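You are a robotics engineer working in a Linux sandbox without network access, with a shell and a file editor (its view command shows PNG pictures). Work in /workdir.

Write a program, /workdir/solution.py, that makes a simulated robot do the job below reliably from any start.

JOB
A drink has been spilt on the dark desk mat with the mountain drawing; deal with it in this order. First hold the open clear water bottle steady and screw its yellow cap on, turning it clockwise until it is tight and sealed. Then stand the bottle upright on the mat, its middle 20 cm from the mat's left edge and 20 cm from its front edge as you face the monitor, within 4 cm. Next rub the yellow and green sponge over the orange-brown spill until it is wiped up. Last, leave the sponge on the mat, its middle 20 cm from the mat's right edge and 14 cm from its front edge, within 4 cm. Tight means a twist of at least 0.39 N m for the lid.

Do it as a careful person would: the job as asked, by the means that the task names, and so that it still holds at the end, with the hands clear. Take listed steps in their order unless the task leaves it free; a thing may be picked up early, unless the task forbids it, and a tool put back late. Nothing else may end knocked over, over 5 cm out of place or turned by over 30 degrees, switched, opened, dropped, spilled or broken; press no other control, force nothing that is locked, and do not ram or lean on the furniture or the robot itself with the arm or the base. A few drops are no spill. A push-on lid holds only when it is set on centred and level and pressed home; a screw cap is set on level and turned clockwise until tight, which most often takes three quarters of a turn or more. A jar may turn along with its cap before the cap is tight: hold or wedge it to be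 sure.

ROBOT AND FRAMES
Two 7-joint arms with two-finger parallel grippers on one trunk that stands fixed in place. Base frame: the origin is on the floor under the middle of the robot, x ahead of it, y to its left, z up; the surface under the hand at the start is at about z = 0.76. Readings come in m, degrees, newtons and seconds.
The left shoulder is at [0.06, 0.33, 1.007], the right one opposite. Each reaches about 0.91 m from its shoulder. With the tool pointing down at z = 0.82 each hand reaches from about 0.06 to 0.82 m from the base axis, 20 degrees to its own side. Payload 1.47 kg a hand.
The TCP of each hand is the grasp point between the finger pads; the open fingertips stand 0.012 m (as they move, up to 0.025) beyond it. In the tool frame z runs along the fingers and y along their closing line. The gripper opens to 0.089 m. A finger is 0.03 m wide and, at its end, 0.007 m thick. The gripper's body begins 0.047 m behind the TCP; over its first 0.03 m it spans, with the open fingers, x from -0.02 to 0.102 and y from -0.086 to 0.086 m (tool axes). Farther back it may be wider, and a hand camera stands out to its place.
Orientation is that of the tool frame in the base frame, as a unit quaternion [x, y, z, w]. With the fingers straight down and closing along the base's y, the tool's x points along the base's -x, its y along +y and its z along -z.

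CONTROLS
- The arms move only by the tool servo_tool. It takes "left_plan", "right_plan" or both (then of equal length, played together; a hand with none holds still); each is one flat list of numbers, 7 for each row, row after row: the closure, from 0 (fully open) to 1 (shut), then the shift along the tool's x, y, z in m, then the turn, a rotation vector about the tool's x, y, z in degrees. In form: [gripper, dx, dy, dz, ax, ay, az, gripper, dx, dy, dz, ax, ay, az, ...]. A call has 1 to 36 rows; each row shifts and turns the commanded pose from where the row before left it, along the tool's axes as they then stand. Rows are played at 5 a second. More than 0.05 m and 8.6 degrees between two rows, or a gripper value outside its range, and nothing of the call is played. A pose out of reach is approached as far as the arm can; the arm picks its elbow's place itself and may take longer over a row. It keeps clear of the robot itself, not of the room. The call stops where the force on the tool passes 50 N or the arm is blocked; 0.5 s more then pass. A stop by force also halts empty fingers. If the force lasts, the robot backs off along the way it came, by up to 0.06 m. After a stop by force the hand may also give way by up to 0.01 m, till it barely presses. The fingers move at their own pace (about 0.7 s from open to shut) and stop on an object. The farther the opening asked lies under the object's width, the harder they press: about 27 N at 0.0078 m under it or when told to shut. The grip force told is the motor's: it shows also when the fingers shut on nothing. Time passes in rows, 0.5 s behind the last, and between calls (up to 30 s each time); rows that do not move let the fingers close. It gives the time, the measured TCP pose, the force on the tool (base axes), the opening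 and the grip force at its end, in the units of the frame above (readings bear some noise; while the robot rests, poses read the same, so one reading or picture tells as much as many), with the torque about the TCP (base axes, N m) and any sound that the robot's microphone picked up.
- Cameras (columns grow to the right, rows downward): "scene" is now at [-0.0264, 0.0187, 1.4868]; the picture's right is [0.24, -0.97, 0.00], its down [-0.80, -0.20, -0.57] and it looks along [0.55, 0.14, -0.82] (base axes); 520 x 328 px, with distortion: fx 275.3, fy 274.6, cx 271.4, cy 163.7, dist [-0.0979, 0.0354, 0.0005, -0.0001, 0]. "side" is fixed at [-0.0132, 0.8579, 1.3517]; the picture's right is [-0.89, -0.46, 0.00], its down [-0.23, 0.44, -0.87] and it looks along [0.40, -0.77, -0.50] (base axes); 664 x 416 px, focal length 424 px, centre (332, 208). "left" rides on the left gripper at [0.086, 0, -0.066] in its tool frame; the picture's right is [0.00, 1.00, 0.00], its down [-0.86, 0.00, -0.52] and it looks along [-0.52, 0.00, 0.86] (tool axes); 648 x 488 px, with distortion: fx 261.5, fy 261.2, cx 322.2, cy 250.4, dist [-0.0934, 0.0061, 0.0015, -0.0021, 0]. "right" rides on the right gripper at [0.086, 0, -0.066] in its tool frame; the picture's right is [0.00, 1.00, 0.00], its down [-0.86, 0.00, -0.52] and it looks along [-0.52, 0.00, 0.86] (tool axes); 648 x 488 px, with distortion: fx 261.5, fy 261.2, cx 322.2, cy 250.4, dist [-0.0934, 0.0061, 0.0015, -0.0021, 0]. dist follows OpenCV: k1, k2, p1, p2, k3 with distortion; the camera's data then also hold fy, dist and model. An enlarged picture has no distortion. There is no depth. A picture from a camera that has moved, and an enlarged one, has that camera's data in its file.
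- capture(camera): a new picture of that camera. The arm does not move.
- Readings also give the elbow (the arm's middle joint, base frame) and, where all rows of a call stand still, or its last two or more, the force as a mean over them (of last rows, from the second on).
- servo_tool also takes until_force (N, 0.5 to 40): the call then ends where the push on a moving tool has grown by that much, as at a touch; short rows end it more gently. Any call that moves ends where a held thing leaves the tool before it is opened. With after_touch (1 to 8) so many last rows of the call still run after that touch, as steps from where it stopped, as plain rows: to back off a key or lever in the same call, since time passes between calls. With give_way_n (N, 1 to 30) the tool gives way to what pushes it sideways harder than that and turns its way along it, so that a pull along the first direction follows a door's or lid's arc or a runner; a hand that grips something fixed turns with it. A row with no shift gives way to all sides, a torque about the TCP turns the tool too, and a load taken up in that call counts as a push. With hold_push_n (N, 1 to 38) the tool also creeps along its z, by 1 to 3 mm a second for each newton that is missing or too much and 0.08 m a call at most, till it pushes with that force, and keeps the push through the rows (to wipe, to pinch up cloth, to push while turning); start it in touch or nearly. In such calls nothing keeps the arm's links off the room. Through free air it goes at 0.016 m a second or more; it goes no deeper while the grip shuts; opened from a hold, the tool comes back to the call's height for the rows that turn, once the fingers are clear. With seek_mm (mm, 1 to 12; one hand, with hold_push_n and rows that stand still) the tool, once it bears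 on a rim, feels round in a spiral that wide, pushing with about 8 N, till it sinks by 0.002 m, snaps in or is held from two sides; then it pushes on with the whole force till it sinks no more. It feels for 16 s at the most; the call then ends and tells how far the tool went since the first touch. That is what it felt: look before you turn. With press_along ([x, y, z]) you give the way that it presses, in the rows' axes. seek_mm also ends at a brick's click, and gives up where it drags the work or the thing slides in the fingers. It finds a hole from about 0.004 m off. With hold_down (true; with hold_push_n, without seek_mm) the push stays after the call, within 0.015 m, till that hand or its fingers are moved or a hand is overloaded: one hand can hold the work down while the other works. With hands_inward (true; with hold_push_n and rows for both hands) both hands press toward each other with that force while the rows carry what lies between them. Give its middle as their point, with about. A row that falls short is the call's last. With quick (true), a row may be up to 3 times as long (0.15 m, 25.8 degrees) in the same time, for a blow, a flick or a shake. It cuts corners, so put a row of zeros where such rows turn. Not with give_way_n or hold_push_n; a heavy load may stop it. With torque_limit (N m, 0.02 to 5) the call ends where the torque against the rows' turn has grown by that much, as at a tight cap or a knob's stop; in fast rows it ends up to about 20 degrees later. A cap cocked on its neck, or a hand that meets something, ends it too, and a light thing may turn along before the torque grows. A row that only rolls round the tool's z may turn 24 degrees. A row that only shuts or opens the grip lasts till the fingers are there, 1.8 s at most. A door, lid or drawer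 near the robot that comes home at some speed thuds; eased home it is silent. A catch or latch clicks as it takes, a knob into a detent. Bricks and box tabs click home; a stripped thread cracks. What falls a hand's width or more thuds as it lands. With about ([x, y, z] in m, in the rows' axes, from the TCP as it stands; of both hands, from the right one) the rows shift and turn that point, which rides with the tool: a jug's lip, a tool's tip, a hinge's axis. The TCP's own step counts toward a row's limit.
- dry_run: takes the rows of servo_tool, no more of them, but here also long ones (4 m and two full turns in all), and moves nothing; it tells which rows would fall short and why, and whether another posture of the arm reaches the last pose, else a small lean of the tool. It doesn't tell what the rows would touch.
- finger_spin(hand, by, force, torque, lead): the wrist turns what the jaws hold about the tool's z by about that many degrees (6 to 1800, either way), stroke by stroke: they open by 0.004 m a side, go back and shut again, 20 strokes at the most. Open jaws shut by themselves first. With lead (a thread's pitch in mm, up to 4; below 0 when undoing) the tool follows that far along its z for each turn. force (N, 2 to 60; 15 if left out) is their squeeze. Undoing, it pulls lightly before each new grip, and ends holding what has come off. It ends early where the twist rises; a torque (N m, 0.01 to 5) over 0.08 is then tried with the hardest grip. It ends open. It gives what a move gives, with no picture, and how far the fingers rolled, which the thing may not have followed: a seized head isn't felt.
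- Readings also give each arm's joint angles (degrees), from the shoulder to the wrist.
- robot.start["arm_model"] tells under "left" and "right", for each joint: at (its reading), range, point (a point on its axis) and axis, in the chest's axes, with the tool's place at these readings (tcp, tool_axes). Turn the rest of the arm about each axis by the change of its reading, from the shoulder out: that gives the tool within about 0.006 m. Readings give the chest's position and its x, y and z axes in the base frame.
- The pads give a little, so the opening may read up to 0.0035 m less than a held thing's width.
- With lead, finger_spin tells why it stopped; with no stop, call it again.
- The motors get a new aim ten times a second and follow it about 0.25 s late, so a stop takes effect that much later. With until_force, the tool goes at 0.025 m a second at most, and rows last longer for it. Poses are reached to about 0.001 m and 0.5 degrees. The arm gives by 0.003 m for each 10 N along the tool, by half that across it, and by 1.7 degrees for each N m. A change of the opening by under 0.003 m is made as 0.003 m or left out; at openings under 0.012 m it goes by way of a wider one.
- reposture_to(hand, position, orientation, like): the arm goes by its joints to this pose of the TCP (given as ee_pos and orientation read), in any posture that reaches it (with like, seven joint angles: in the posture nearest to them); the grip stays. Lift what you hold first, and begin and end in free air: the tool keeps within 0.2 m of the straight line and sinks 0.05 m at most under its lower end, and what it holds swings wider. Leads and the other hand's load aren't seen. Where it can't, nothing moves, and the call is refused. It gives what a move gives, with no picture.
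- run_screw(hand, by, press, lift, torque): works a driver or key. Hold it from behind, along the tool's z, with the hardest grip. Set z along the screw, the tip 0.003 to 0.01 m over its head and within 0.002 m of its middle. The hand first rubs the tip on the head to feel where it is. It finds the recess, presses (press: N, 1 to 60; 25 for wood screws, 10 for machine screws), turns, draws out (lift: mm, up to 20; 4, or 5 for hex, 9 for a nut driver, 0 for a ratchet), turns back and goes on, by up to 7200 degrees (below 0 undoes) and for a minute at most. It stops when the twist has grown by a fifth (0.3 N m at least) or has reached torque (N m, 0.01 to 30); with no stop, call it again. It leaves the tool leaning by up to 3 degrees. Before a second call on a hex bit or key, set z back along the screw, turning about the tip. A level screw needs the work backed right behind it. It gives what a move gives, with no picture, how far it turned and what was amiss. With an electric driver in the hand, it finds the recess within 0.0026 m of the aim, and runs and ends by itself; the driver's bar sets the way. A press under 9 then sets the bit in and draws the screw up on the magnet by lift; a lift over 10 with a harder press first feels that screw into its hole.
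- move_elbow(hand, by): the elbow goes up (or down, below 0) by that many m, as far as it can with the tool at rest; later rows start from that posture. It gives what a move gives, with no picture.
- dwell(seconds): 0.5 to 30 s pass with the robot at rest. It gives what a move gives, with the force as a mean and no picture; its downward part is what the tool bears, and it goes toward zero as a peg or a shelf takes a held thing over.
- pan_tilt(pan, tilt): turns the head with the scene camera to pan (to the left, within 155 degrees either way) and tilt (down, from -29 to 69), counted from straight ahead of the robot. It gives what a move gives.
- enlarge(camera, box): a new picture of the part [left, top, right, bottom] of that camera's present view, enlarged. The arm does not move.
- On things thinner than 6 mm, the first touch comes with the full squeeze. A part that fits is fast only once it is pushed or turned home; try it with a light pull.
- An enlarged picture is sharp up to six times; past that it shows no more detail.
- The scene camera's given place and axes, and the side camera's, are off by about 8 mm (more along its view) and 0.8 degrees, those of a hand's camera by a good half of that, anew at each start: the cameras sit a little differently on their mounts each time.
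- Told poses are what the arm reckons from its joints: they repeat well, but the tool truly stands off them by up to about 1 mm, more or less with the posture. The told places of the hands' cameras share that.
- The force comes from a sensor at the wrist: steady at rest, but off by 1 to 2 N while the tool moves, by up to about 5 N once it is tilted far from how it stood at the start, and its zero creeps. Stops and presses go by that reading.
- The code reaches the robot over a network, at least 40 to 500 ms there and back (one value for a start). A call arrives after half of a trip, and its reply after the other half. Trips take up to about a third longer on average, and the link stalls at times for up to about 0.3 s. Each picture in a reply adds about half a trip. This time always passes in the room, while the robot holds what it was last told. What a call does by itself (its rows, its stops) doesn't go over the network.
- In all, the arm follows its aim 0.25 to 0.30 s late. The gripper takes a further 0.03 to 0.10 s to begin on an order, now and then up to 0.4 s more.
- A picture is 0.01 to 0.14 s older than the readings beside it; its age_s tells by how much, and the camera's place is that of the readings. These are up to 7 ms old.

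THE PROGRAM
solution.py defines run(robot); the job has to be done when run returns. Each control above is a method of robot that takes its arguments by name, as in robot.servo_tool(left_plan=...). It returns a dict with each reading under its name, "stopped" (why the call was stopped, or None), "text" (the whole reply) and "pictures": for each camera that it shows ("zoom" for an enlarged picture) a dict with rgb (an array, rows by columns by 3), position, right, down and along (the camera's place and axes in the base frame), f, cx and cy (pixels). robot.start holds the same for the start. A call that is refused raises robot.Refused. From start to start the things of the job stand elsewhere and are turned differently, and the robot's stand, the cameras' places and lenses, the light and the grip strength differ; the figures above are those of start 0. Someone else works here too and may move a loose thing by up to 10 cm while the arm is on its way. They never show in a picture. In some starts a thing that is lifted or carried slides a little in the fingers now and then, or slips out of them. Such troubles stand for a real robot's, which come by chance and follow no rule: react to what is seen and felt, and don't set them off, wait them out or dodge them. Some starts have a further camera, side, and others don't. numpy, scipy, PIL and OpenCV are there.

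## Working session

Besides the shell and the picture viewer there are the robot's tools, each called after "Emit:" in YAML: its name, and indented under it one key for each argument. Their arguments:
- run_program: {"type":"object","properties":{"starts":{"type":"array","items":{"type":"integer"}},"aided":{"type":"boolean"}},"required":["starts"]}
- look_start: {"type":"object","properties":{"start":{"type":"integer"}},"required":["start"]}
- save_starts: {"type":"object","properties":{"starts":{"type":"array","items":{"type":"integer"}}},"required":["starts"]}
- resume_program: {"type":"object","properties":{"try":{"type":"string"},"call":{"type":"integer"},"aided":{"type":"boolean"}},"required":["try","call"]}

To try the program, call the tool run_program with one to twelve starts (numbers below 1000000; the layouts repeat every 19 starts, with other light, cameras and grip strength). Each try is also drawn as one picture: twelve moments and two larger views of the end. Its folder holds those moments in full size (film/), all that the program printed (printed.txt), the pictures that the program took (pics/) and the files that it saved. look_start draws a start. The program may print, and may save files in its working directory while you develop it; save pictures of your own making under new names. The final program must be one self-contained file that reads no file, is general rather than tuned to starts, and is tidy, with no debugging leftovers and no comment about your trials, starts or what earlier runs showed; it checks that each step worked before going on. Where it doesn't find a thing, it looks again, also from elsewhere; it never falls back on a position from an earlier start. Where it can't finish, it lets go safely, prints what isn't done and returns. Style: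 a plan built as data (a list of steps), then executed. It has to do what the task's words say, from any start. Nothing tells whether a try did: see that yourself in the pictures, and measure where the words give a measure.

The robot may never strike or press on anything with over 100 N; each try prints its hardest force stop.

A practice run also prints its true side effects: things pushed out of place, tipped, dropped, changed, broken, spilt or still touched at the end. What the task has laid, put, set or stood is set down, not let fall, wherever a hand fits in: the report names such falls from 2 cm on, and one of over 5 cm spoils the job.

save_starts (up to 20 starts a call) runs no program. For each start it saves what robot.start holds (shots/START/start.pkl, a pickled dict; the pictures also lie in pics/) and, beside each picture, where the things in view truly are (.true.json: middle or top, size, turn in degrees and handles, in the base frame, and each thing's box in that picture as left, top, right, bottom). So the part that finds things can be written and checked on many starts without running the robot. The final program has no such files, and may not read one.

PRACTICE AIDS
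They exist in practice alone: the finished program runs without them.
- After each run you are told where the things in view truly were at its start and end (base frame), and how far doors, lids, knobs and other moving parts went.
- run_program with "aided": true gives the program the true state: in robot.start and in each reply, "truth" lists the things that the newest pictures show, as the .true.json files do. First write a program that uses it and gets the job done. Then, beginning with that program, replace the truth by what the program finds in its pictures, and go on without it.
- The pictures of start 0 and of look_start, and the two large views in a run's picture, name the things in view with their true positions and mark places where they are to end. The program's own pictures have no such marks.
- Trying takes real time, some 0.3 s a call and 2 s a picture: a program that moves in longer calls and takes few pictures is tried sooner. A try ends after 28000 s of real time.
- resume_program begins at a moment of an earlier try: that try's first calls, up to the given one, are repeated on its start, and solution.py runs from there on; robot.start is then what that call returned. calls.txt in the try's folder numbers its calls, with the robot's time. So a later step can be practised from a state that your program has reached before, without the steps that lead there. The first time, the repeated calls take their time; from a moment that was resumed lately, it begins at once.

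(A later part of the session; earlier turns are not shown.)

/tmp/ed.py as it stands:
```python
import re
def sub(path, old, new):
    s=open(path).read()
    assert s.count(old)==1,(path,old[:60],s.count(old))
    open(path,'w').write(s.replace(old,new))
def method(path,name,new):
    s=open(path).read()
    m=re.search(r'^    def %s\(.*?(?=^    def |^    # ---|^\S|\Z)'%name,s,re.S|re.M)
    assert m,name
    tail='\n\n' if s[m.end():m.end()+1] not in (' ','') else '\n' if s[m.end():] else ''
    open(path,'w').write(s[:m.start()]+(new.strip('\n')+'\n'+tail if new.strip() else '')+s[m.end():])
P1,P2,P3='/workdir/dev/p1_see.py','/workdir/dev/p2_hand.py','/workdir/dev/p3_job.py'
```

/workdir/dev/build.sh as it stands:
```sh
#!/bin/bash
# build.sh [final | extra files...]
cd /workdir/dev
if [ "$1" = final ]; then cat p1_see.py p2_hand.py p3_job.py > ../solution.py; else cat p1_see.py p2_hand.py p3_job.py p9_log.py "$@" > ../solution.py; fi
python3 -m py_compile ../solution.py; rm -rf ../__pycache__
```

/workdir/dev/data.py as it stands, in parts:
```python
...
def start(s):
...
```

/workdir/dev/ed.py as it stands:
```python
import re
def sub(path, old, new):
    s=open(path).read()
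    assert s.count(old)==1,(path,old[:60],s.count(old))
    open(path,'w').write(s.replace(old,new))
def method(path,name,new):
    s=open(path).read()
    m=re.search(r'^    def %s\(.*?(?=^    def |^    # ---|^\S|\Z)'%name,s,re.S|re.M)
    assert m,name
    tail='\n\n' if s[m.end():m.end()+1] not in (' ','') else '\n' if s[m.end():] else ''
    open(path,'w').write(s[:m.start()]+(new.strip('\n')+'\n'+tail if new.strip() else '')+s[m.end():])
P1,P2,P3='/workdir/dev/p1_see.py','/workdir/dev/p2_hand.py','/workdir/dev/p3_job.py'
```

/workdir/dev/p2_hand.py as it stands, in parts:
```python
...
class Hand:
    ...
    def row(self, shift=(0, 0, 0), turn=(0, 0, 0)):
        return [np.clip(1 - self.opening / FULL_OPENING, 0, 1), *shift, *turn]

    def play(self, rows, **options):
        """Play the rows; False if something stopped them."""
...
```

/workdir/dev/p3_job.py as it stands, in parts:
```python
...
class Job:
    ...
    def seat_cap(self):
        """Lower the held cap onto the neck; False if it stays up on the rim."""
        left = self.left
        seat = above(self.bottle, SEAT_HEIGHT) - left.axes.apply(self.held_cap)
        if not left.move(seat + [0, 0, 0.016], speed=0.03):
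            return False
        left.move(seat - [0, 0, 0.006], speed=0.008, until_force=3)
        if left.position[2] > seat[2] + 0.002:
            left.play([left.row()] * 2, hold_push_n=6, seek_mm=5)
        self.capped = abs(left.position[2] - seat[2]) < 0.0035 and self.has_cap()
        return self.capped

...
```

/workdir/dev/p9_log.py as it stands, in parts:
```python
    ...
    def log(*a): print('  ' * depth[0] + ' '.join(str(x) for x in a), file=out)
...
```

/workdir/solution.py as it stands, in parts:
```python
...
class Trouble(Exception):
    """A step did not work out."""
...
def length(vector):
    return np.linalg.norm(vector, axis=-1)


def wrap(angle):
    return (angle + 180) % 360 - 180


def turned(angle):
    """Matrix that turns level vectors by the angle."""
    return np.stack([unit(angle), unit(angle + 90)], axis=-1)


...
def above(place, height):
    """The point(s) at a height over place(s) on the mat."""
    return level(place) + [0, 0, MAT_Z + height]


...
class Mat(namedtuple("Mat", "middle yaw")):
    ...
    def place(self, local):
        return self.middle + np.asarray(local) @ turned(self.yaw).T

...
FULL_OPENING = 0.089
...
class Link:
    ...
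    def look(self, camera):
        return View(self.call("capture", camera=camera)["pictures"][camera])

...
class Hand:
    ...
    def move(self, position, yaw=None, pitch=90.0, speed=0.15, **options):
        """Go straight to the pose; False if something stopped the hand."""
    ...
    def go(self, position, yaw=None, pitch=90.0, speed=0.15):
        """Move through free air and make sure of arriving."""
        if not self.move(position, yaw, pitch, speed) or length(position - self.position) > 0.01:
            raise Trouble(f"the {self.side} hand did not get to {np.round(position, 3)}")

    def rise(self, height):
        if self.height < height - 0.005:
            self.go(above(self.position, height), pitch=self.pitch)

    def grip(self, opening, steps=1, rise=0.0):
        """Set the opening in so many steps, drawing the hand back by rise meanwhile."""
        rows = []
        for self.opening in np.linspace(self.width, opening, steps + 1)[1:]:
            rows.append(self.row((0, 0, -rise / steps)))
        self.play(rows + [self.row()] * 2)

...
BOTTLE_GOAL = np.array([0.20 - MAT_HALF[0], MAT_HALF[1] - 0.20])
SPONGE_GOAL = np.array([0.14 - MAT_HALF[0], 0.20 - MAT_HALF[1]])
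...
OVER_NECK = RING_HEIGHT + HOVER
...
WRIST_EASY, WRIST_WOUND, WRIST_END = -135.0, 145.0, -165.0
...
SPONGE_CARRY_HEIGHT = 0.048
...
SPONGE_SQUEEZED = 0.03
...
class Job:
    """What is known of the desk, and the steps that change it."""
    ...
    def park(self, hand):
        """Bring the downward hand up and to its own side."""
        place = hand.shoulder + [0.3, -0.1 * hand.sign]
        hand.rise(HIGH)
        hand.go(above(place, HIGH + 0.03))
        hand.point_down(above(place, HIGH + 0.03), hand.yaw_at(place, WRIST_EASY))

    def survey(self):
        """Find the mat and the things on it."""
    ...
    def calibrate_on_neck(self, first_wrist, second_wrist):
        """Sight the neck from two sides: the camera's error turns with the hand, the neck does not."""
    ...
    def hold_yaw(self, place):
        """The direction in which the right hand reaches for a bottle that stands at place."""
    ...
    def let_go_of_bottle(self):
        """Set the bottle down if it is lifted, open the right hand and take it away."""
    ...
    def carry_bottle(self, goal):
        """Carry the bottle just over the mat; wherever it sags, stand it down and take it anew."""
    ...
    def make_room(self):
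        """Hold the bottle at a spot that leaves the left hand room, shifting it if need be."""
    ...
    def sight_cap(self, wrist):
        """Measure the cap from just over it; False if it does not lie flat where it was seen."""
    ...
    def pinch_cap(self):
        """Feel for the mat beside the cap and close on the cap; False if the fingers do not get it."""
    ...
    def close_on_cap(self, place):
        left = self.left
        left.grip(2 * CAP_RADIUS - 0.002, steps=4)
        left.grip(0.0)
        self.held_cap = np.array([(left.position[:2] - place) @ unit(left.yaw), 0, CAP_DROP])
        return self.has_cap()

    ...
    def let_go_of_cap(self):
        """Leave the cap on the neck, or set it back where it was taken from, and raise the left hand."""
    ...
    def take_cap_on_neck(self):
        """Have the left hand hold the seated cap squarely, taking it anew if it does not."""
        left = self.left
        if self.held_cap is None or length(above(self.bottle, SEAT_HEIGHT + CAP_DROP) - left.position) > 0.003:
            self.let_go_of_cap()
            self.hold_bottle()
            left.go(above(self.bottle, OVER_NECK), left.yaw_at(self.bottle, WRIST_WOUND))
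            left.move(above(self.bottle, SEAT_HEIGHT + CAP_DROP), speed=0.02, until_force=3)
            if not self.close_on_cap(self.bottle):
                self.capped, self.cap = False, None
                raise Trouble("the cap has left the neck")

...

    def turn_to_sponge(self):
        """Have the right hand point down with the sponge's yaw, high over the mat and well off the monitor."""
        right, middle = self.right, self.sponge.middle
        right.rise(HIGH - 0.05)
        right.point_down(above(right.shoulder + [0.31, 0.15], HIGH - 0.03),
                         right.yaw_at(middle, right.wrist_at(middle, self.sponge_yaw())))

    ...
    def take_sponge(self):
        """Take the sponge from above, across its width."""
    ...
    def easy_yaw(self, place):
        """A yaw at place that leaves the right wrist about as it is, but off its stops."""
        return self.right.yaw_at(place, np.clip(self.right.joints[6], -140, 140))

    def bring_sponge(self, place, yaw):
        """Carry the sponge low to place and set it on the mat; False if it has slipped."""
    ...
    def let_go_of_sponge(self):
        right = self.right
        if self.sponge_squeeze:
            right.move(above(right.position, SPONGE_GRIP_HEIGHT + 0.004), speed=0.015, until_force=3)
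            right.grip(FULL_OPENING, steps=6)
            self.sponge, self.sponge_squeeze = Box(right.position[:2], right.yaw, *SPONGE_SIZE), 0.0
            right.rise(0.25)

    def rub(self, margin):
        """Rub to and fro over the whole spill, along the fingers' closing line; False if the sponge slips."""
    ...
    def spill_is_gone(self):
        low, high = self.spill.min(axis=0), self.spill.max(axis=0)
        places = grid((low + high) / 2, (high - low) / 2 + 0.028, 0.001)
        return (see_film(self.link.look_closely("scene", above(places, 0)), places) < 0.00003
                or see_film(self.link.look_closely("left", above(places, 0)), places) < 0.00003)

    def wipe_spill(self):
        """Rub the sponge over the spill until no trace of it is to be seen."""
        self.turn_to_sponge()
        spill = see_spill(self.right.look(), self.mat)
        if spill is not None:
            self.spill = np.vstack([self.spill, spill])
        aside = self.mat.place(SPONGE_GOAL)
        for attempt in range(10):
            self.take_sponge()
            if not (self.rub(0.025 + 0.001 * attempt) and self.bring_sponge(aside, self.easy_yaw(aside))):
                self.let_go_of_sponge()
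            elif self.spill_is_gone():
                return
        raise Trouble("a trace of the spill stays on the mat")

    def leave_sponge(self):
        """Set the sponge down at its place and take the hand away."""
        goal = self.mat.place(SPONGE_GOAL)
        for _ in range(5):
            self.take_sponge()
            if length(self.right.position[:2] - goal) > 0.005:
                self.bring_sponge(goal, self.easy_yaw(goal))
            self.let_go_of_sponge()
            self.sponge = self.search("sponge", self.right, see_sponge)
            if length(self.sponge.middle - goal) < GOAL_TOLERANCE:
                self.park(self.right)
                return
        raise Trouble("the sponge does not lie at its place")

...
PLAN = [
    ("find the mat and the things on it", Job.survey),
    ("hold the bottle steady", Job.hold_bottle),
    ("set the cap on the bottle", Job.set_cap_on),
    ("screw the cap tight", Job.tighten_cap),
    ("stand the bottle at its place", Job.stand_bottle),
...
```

View /workdir/runs/014_start116/film.png

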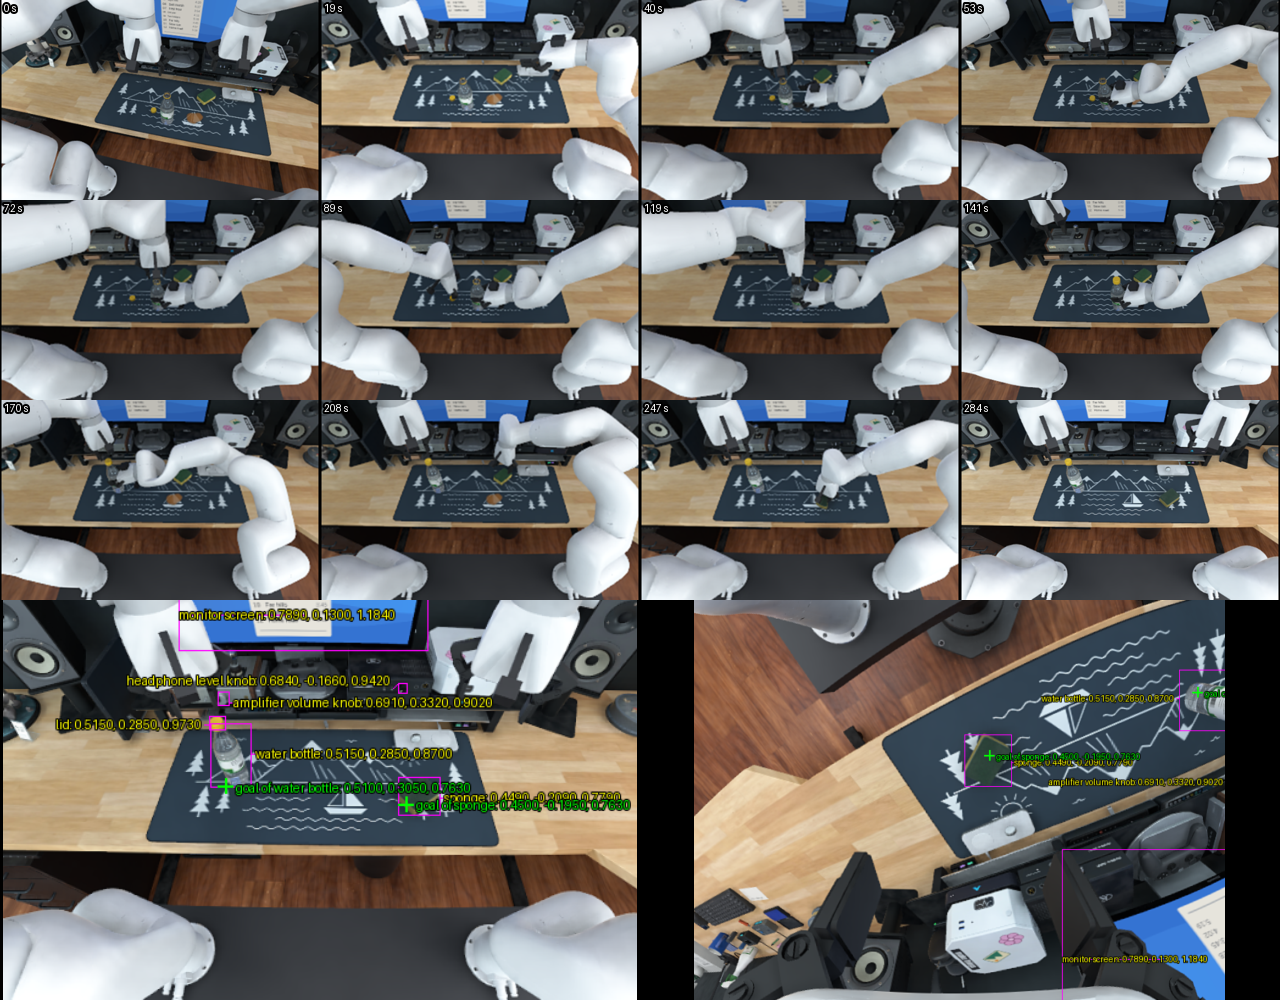

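```bash
cd /workdir; for s in 113 115; do echo == $s; awk '/> calibrate_on_neck/{buf=""} {buf=buf"\n"$0} /> stand_bottle$/{print buf; exit}' runs/014_start$s/log.txt | sed 's/  */ /g; s/ q=\[[^]]*,\([-0-9]*\)\]/ \1/; s/servo //' | grep -v "captu\|see_ring\|> \|see_held\|= close\|= pinch" | cut -c1-200; done
```

```text
== 113

 #52 L t=97.8 p=[0.5108,0.0351,1.0216] F=[-0.3,0.4,0.3] Tz=0.0 w=0.05/0.2 -34
 = see_rim [0.5179 0.034 ]
 = sight_neck [0.5109 0.0364]
 #54 L t=104.5 p=[0.5109,0.0372,1.0219] F=[0.0,0.4,0.3] Tz=0.0 w=0.05/0.0 144
 = see_rim [0.5041 0.0395]
 = sight_neck [0.5111 0.0371]
 #56 L t=107.5 p=[0.3999,0.1409,1.022] F=[0.1,0.0,0.2] Tz=0.01 w=0.05/0.0 148
 = see_cap Box(middle=array([0.3915, 0.15 ]), yaw=180.0, long=0.0315, short=0.03)
 #58 L t=111.5 p=[0.3999,0.1414,0.8231] F=[0.0,0.1,0.3] Tz=0.01 w=0.05/0.1 146
 = see_cap Box(middle=array([0.3917, 0.1525]), yaw=90.0, long=0.033, short=0.03)
 = see_rim [0.3929 0.1513]
 = see_hollow False
 = sight_cap True
 #60 L t=114.0 p=[0.4,0.1496,0.8039] F=[0.0,0.3,0.4] Tz=0.01 w=0.05/0.0 143
 #61 {'until_force': 3} L t=117.0 p=[0.4002,0.1493,0.7861] F=[-0.5,0.1,0.8] Tz=0.02 w=0.05/0.0 143 !! stopped in row 10 (left hand): TOUCH
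 #62 L t=118.3 p=[0.4001,0.1491,0.789] F=[0.0,0.2,0.2] Tz=0.01 w=0.05/0.0 144
 #63 L t=121.4 p=[0.4001,0.1491,0.789] F=[-0.2,0.1,0.2] Tz=0.01 w=0.0313/2.1 144
 #64 L t=123.2 p=[0.4001,0.1491,0.789] F=[-0.3,0.3,0.1] Tz=0.01 w=0.0313/26.9 144
 = cap_in_hand [-0.0019 -0.0062 0.0392]
 #66 L t=126.7 p=[0.4007,0.1485,1.0222] F=[0.0,0.2,0.0] Tz=0.01 w=0.0313/26.7 146
 #67 L t=129.1 p=[0.5113,0.0365,1.0222] F=[0.1,0.2,0.1] Tz=0.01 w=0.0313/26.5 145
 = cap_in_hand [-0.0025 -0.0058 0.04 ]
 = carry_cap True
 #69 L t=131.3 p=[0.5108,0.0367,1.0111] F=[-0.1,-0.2,0.4] Tz=0.01 w=0.0313/26.2 145
 #70 {'until_force': 3} L t=134.2 p=[0.5107,0.0371,1.0017] F=[0.0,0.2,0.2] Tz=0.0 w=0.0313/26.2 145 !! stopped in row 10 (left hand): TOUCH
 #71 {'hold_push_n': 6, 'seek_mm': 5} L t=152.2 p=[0.5166,0.0387,0.9958] F=[-8.1,-1.8,7.5] Tz=0.02 w=0.0313/26.7 144 !! the left tool went since the first touch: [0.0056, 0.0021, 0.0004]
 = seat_cap True
 #72 L t=155.3 p=[0.5152,0.038,0.9958] F=[-0.3,0.4,0.1] Tz=0.01 w=0.0504/0.0 144
 #73 L t=156.9 p=[0.5195,0.043,1.019] F=[-0.2,0.3,0.3] Tz=0.0 w=0.0504/0.1 145
 #74 L t=158.4 p=[0.5112,0.0365,1.0215] F=[-0.1,0.0,0.2] Tz=0.01 w=0.0504/0.0 144
 #75 {'until_force': 3} L t=161.0 p=[0.5117,0.0364,0.9953] F=[-0.1,0.3,0.2] Tz=0.01 w=0.05/0.1 144
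 #76 L t=163.4 p=[0.5119,0.0365,0.9957] F=[0.3,0.5,0.2] Tz=0.02 w=0.0313/1.7 144
 #77 L t=165.2 p=[0.5119,0.0365,0.9957] F=[0.2,0.3,0.5] Tz=0.0 w=0.0313/26.7 144
 #78 {'hold_push_n': 4} L t=166.8 p=[0.5119,0.0362,0.9957] F=[-0.4,0.6,4.6] Tz=0.02 w=0.0313/26.7 144
 #79 {'hold_push_n': 4, 'torque_limit': 0.12} L t=174.6 p=[0.5114,0.0365,0.9936] F=[-1.9,1.4,4.3] Tz=0.04 w=0.0313/27.0 -53
 #80 L t=176.4 p=[0.5116,0.0365,0.9935] F=[-1.6,1.3,3.7] Tz=0.04 w=0.0313/26.6 -56
 #81 {'hold_push_n': 4, 'torque_limit': 0.12} L t=179.2 p=[0.5116,0.0365,0.993] F=[-0.5,0.9,0.9] Tz=-0.25 w=0.0313/26.7 -100 !! stopped in row 10 (left hand): the torque grew by the amount asked
 #82 L t=181.0 p=[0.5119,0.0367,0.993] F=[0.2,0.2,0.1] Tz=0.3 w=0.0313/26.9 -102
 #83 L t=182.8 p=[0.5119,0.0368,0.9929] F=[0.4,-0.3,0.4] Tz=0.38 w=0.0313/26.5 -105
 #84 L t=184.6 p=[0.512,0.037,0.9929] F=[0.1,-0.9,0.4] Tz=0.47 w=0.0313/26.3 -109
 #85 L t=186.7 p=[0.512,0.0369,0.9929] F=[0.8,-0.9,0.1] Tz=0.5 w=0.0313/26.1 -112
 #86 L t=188.5 p=[0.5125,0.0368,0.9929] F=[0.2,-0.5,0.6] Tz=0.62 w=0.0313/26.7 -115
 #87 L t=190.8 p=[0.5122,0.0365,0.9928] F=[-0.4,0.5,0.1] Tz=0.01 w=0.05/0.1 -116
 #88 L t=192.2 p=[0.5117,0.0362,1.0224] F=[-0.2,0.0,0.3] Tz=0.02 w=0.05/0.1 -116
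 = see_cap Box(middle=array([0.5085, 0.0282]), yaw=180.0, long=0.036, short=0.03)
 = see_rim [0.5096 0.0279]
 = sight_neck [0.5117 0.035 ]
== 115

 #51 L t=79.9 p=[0.5075,0.0231,1.0224] F=[-0.2,-0.1,0.1] Tz=-0.01 w=0.0499/0.1 -33
 = see_rim [0.5048 0.0294]
 = sight_neck [0.5065 0.0241]
 #53 L t=86.2 p=[0.5064,0.0245,1.0229] F=[0.0,-0.2,0.1] Tz=0.0 w=0.0499/0.0 145
 = see_rim [0.5087 0.0181]
 = sight_neck [0.5069 0.0233]
 #55 L t=88.8 p=[0.3569,0.1035,1.0216] F=[0.0,0.2,0.0] Tz=0.0 w=0.0499/0.0 146
 = see_cap Box(middle=array([0.352 , 0.0943]), yaw=90.0, long=0.033, short=0.0315)
 #57 L t=92.2 p=[0.3579,0.1046,0.8234] F=[-0.1,0.1,0.4] Tz=-0.01 w=0.0499/0.0 144
 = see_cap Box(middle=array([0.3515, 0.0945]), yaw=90.0, long=0.0375, short=0.0315)
 = see_rim [0.3515 0.0943]
 = see_hollow False
 = sight_cap True
 #59 L t=94.2 p=[0.3492,0.0995,0.8039] F=[-0.1,0.1,0.2] Tz=-0.01 w=0.0499/0.1 146
 #60 {'until_force': 3} L t=96.9 p=[0.3501,0.0995,0.7859] F=[-0.4,0.5,1.0] Tz=0.01 w=0.0499/0.1 146 !! stopped in row 10 (left hand): TOUCH
 #61 L t=98.1 p=[0.3499,0.1006,0.7893] F=[0.0,0.2,0.0] Tz=0.0 w=0.0499/0.2 146
 #62 L t=101.1 p=[0.35,0.1003,0.7892] F=[0.1,0.2,0.0] Tz=0.0 w=0.0317/3.1 146
 #63 L t=102.7 p=[0.35,0.1003,0.7893] F=[0.0,0.2,0.1] Tz=0.01 w=0.0317/26.9 146
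 = cap_in_hand [-0.0103 -0.0004 0.0315]
 #65 L t=105.7 p=[0.3491,0.1007,1.0219] F=[-0.1,0.2,0.0] Tz=0.0 w=0.0317/26.1 146
 #66 L t=107.9 p=[0.5075,0.0242,1.0224] F=[0.0,0.1,0.1] Tz=-0.01 w=0.0317/26.4 145
 = cap_in_hand [-0.012 -0.0005 0.0333]
 = carry_cap True
 #68 L t=109.6 p=[0.5065,0.0235,1.0117] F=[-0.3,0.0,0.4] Tz=0.0 w=0.0317/26.8 145
 #69 {'until_force': 3} L t=112.1 p=[0.5063,0.0234,1.0017] F=[-0.4,0.2,0.7] Tz=0.01 w=0.0317/26.2 145 !! stopped in row 8 (left hand): TOUCH
 #70 {'hold_push_n': 6, 'seek_mm': 5} L t=130.1 p=[0.5068,0.022,0.9957] F=[-1.5,3.8,5.9] Tz=0.02 w=0.0317/26.8 145 !! the left tool went since the first touch: [0.0, -0.0022, 0.0002]
 = seat_cap True
 #71 {'hold_push_n': 4} L t=131.6 p=[0.5066,0.0218,0.9957] F=[-1.7,3.5,4.3] Tz=0.03 w=0.0317/25.9 145
 #72 {'hold_push_n': 4, 'torque_limit': 0.12} L t=139.2 p=[0.5071,0.0219,0.9934] F=[-1.3,3.2,3.1] Tz=0.02 w=0.0317/26.0 -51
 #73 L t=140.7 p=[0.5076,0.0215,0.9934] F=[-0.9,3.7,3.3] Tz=-0.04 w=0.0317/26.7 -55
 #74 {'hold_push_n': 4, 'torque_limit': 0.12} L t=143.7 p=[0.5072,0.0218,0.993] F=[-0.3,0.9,0.9] Tz=-0.21 w=0.0317/26.0 -98 !! stopped in row 9 (left hand): the torque grew by the amount asked
 #75 L t=145.3 p=[0.5073,0.0214,0.993] F=[0.3,-0.6,-0.1] Tz=0.26 w=0.0317/26.4 -101
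 #76 L t=147.0 p=[0.5077,0.0207,0.9929] F=[-0.5,0.5,0.4] Tz=0.35 w=0.0317/26.7 -104
 #77 L t=148.6 p=[0.5073,0.0209,0.9928] F=[0.5,0.1,-0.5] Tz=0.45 w=0.0317/26.5 -108
 #78 L t=150.2 p=[0.5078,0.0211,0.9928] F=[-0.6,-0.4,-0.1] Tz=0.54 w=0.0317/26.2 -111
 #79 L t=151.8 p=[0.5079,0.0212,0.9928] F=[-0.6,-0.8,-0.1] Tz=0.6 w=0.0317/26.2 -115
 #80 L t=154.1 p=[0.5076,0.0213,0.9927] F=[-0.1,0.3,0.2] Tz=0.0 w=0.0496/0.0 -115
 #81 L t=155.3 p=[0.5074,0.0215,1.0219] F=[0.1,0.2,0.2] Tz=0.0 w=0.0496/0.0 -115
 = see_cap Box(middle=array([0.5132, 0.0242]), yaw=180.0, long=0.03899999237060547, short=0.03299999237060547)
 = see_rim [0.5134 0.0235]
 = sight_neck [0.508 0.021]
```

```bash
cd /workdir/dev && python3 - <<'E'
exec(open('ed.py').read())
sub(P3,'''        if left.position[2] > seat[2] + 0.002:
            left.play([left.row()] * 2, hold_push_n=6, seek_mm=5)
''','''        for feeling in ({}, {"seek_mm": 5}):
            if left.position[2] > seat[2] + 0.002:
                left.play([left.row()] * 6, hold_push_n=6, **feeling)
''')
sub(P3,'"""Lower the held cap onto the neck; False if it stays up on the rim."""','"""Lower the held cap onto the neck, pushing and then feeling round if it catches on the rim."""')
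E
cat > moved.py <<'E'
import sys,re,numpy as np
def xy(l): return np.array([float(x) for x in re.findall(r'-?\d+\.\d*',l)[:2]])
for r in sys.argv[1:]:
    L=open(r+'/log.txt').read().split('\n')
    S=[l for l in L if '= search' in l]
    i=[k for k,l in enumerate(L) if '> close_on_bottle' in l][0]; b=[l for l in L[:i] if '= sight_neck' in l][-1]
    i=[k for k,l in enumerate(L) if '> pinch_cap' in l][0]; c=[l for l in L[:i] if '= see_rim' in l][-1]
    i=[k for k,l in enumerate(L) if '> rub' in l][0]; s=[l for l in L[:i] if '= see_sponge' in l and 'None' not in l][-1]
    m=xy([l for l in L if '= see_mat M' in l][0])
    print(r[-12:],[int(1000*np.linalg.norm(xy(a)-xy(z))) for a,z in ((S[2],b),(S[3],c),(S[1],s))],'end',[int(1000*np.linalg.norm(xy(a)-m-g)) for a,g in ((S[-2],[0.001,0.249]),(S[-1],[-0.059,-0.249]))])
E
python3 moved.py ../runs/014_* ../runs/010_*
```

```text
014_start100 [12, 6, 6] end [15, 11]
014_start101 [4, 5, 7] end [1, 4]
014_start102 [6, 8, 2] end [3, 4]
014_start103 [10, 3, 3] end [8, 1]
014_start104 [8, 9, 8] end [7, 9]
014_start105 [10, 11, 44] end [7, 11]
014_start112 [11, 13, 9] end [10, 8]
014_start113 [8, 12, 7] end [7, 6]
014_start114 [2, 9, 1] end [6, 6]
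014_start115 [7, 10, 2] end [7, 2]
014_start116 [2, 7, 9] end [7, 9]
014_start117 [7, 6, 9] end [9, 10]
/010_start29 [4, 13, 73] end [5, 19]
/010_start55 [4, 5, 4] end [3, 3]
/010_start56 [3, 3, 2] end [1, 3]
/010_start57 [2, 4, 1] end [6, 6]
/010_start58 [2, 2, 6] end [3, 7]
/010_start59 [6, 10, 10] end [12, 9]
/010_start60 [4, 6, 3] end [3, 3]
/010_start61 [4, 4, 14] end [7, 13]
/010_start64 [2, 2, 3] end [5, 5]
/010_start66 [6, 2, 5] end [2, 6]
/010_start67 [7, 6, 60] end [5, 9]
/010_start72 [8, 8, 4] end [7, 5]
```

```bash
cd /workdir/dev && cat > moved.py <<'E'
import sys,re,numpy as np
from data import start
def xy(l): return np.array([float(x) for x in re.findall(r'-?\d+\.\d*',l)[:2]])
for r in sys.argv[1:]:
    L=open(r+'/log.txt').read().split('\n'); T=start(int(r.split('start')[1])%19)[1]
    i=[k for k,l in enumerate(L) if '> close_on_bottle' in l or ' w=0.05' in l and ' R t' in l][0]; b=[l for l in L[:i] if '= sight_neck' in l][-1]
    i=[k for k,l in enumerate(L) if '> pinch_cap' in l or ' w=0.031' in l][0]; c=[l for l in L[:i] if '= see_rim' in l][-1]
    i=[k for k,l in enumerate(L) if '> rub' in l][0]; s=[l for l in L[:i] if '= see_sponge' in l and 'None' not in l][-1]
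    m=xy([l for l in L if '= see_mat M' in l][0])
    print(r[-12:],[int(1000*np.linalg.norm(T[a]['centre'][:2]-xy(z))) for a,z in (('water bottle',b),('lid',c),('sponge',s))],'mat',(1000*(m-T['mat'])).round(),end='; ')
E
python3 moved.py ../runs/014_* ../runs/010_* ../runs/009_*
```

```text
014_start100 [2, 9, 2] mat [-2. -3.]; 014_start101 [0, 2, 5] mat [ 2. -3.]; 014_start102 [0, 4, 1] mat [-0.  5.]; 014_start103 [1, 2, 2] mat [-4. -3.]; 014_start104 [1, 7, 9] mat [-4.  9.]; 014_start105 [0, 6, 49] mat [-4.  5.]; 014_start112 [0, 7, 10] mat [-10.  -3.]; 014_start113 [1, 7, 9] mat [-0.  1.]; 014_start114 [0, 4, 8] mat [-3. -5.]; 014_start115 [0, 5, 4] mat [ 6. -1.]; 014_start116 [0, 6, 5] mat [ 2. -9.]; 014_start117 [0, 5, 7] mat [-6. -1.]; /010_start29 [0, 4, 62] mat [-4.  1.]; /010_start55 [0, 5, 8] mat [2. 5.]; /010_start56 [0, 1, 6] mat [-0.  1.]; /010_start57 [0, 3, 3] mat [-3.  3.]; /010_start58 [0, 1, 2] mat [2. 3.]; /010_start59 [0, 8, 3] mat [6. 3.]; /010_start60 [0, 3, 2] mat [-3.  7.]; /010_start61 [0, 2, 7] mat [-2.  1.]; /010_start64 [1, 4, 6] mat [-4. -3.]; /010_start66 [0, 1, 4] mat [-4. -7.]; /010_start67 [0, 1, 53] mat [8. 1.]; /010_start72 [0, 4, 12] mat [-6. -1.]; /009_start11 [0, 4, 1] mat [ 2. -3.]; /009_start12 [0, 2, 9] mat [ 2. -3.]; /009_start13 [0, 3, 4] mat [-4.  5.]; /009_start14 [0, 5, 2] mat [-3. -9.]; /009_start16 [0, 1, 4] mat [-3.  1.]; s/009_start2 [0, 3, 8] mat [ 2. -5.]; /009_start29 [0, 4, 62] mat [-4.  1.]; /009_start34 [0, 2, 1] mat [-3. -1.]; s/009_start5 [0, 1, 4] mat [ 2. -3.]; s/009_start6 [0, 1, 0] mat [ 2. -3.]; s/009_start8 [0, 1, 5] mat [-0.  1.]; s/009_start9 [0, 4, 5] mat [-0.  1.]; 
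```

```bash
cd /workdir/dev && python3 - <<'E'
exec(open('ed.py').read())
sub(P3,'''            if not (self.rub(0.025 + 0.001 * attempt) and self.bring_sponge(aside, self.easy_yaw(aside))):
                self.let_go_of_sponge()
            elif self.spill_is_gone():
                return
''','''            rubbed = self.rub(0.025 + 0.001 * attempt)
            if rubbed and self.bring_sponge(aside, self.easy_yaw(aside)) and self.spill_is_gone():
                return
            self.let_go_of_sponge()
''')
sub(P3,'''            if not self.close_on_cap(self.bottle):
''','''            if not self.close_on_cap(self.bottle):
                self.let_go_of_cap()
''')
E
cat > x2.py <<'E'


LAY = {0: (0.504, 0.156), 1: (0.508, 0.071), 2: (0.405, 0.116), 3: (0.433, 0.185), 4: (0.406, 0.071), 5: (0.583, 0.101), 6: (0.53, 0.102), 7: (0.474, 0.146), 8: (0.556, 0.071), 9: (0.554, 0.042), 10: (0.558, 0.117), 11: (0.582, 0.083), 12: (0.535, 0.076), 13: (0.439, 0.059), 14: (0.456, 0.03), 15: (0.305, 0.114), 16: (0.499, 0.054), 17: (0.465, 0.046), 18: (0.47, 0.158)}
real_run = run

def put_cap(j, loc):
    j.make_room(); j.let_go_of_bottle(); j.calibrate_on_neck(WRIST_WOUND - 180, WRIST_WOUND)
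    assert j.sight_cap(WRIST_WOUND) and j.pinch_cap()
    j.left.move(above(j.cap, OVER_NECK)); j.cap = j.mat.place(loc); j.let_go_of_cap(); j.park(j.left); j.turn_to_sponge()

def put_bottle(j, loc):
    j.carry_bottle(j.mat.place(loc)); j.let_go_of_bottle(); j.park(j.left); j.turn_to_sponge()

def put_sponge(j, loc):
    j.take_sponge(); p = j.mat.place(loc[:2]); j.bring_sponge(p, j.right.yaw + wrap(2 * (loc[2] - j.right.yaw)) / 2); j.let_go_of_sponge()

def after(name, nth, action, cls=Job):
    f = getattr(cls, name); n = [0]
    def g(self, *a, **k):
        n[0] += 1; mine = n[0]; r = f(self, *a, **k)
        if mine == nth: log('INJECT', name); action(self)
        return r
    setattr(cls, name, g)
    PLAN[:] = [(a, g if b is f else b) for a, b in PLAN]

def fail(_): raise Trouble('injected')

def stale(j):
    j.bottle = j.bottle + [-0.05, 0.08]; j.cap = j.cap + [0.03, 0.09]; j.sponge = j.sponge._replace(middle=j.sponge.middle + [0.08, -0.05])

def ghost(off, upto):
    """the bottle seems to stand off by off until the hand is that near"""
    f = Job.sight_neck; st = {}
    def g(self, wrist=None):
        if st.get('over') or (wrist is not None and 'p' not in st and wrist != WRIST_EASY): return f(self, wrist)
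        if 'p' not in st: return f(self, wrist)
        if length(self.right.position[:2] - st['p']) < upto: st['over'] = True; log('INJECT moved'); return f(self, wrist)
        return self.bottle
    def shift(j):
        st['p'] = j.bottle = j.bottle + turned(j.hold_yaw(j.bottle)) @ off; j.left.go(above(j.bottle, OVER_NECK))
    Job.sight_neck = g; after('calibrate_on_neck', 1, shift)

def ghost_sponge(off, n):
    f = globals()['see_sponge']; st = {'n': 0}
    def g(view, middle, half):
        if st.get('on') and st['n'] < n:
            st['n'] += 1
            if 'b' not in st: b = f(view, middle, half); st['b'] = b._replace(middle=b.middle + off)
            return st['b']
        return f(view, middle, half)
    globals()['see_sponge'] = g; after('turn_to_sponge', 1, lambda j: st.update(on=True))

def drop_sponge():
    f = Job.bring_sponge; n = [0]
    def g(self, place, yaw):
        n[0] += 1
        if n[0] in (1, 4):
            r = self.right; r.move(above(r.position, SPONGE_CARRY_HEIGHT)); r.move(above((r.position[:2] + place) / 2, SPONGE_CARRY_HEIGHT)); log('INJECT drop')
            r.grip(FULL_OPENING); r.rise(0.07); r.grip(SPONGE_SQUEEZED); return False
        return f(self, place, yaw)
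    Job.bring_sponge = g

def wrong_goals():
    BOTTLE_GOAL[:] += [0.05, 0.06]; SPONGE_GOAL[:] += [0.06, -0.04]
    def back(j): BOTTLE_GOAL[:] -= [0.05, 0.06]; SPONGE_GOAL[:] -= [0.06, -0.04]
    after('leave_sponge', 1, back)

exec(SCEN) if 'SCEN' in globals() else None

def run(robot):
    b = [t for t in robot.start['truth'] if t['name'] == 'water bottle'][0]['centre'][:2]
    lay = min(LAY, key=lambda k: length(np.array(LAY[k]) - b))
    if lay in ARRANGE:
        j = Job(robot); j.survey()
        for f, loc in ARRANGE[lay]: f(j, loc)
        j.park(j.left); j.park(j.right); j.right.grip(FULL_OPENING)
        pics = {}
        for c in ('left', 'right'):
            r = robot.capture(camera=c); pics.update(r['pictures'])
        robot.start.update(r); robot.start['pictures'] = pics; log('ARRANGED')
    if lay in FAULTS: FAULTS[lay]()
    import builtins
    globals()['print'] = lambda *a, **k: builtins.print(*a, **k) if k or not a[0].startswith('Done') or 'check' in a[0] else None
    real_run(robot)
E
sed -i '/^exec(SCEN)/d' x2.py
cat > x3.py <<'E'

ARRANGE = {
    8: [(put_cap, (-0.06, 0.055))],
    0: [(put_cap, (-0.16, 0.15))],
    15: [(put_bottle, (-0.16, 0.02))],
    5: [(put_bottle, (0.13, 0.17))],
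    9: [(put_bottle, (0.09, -0.05))],
    3: [(put_sponge, (0.06, -0.34, 40))],
}
FAULTS = {
    11: lambda: (after('survey', 1, stale), drop_sponge()),
    16: lambda: (ghost([-0.03, 0.05], 0.11), ghost_sponge([0.03, 0.05], 3), wrong_goals()),
    17: lambda: (after('roll', 1, fail, Hand), after('watch_from', 1, fail), after('bring_sponge', 2, fail)),
}
E
./build.sh x2.py x3.py
```

```text
(no output)
```

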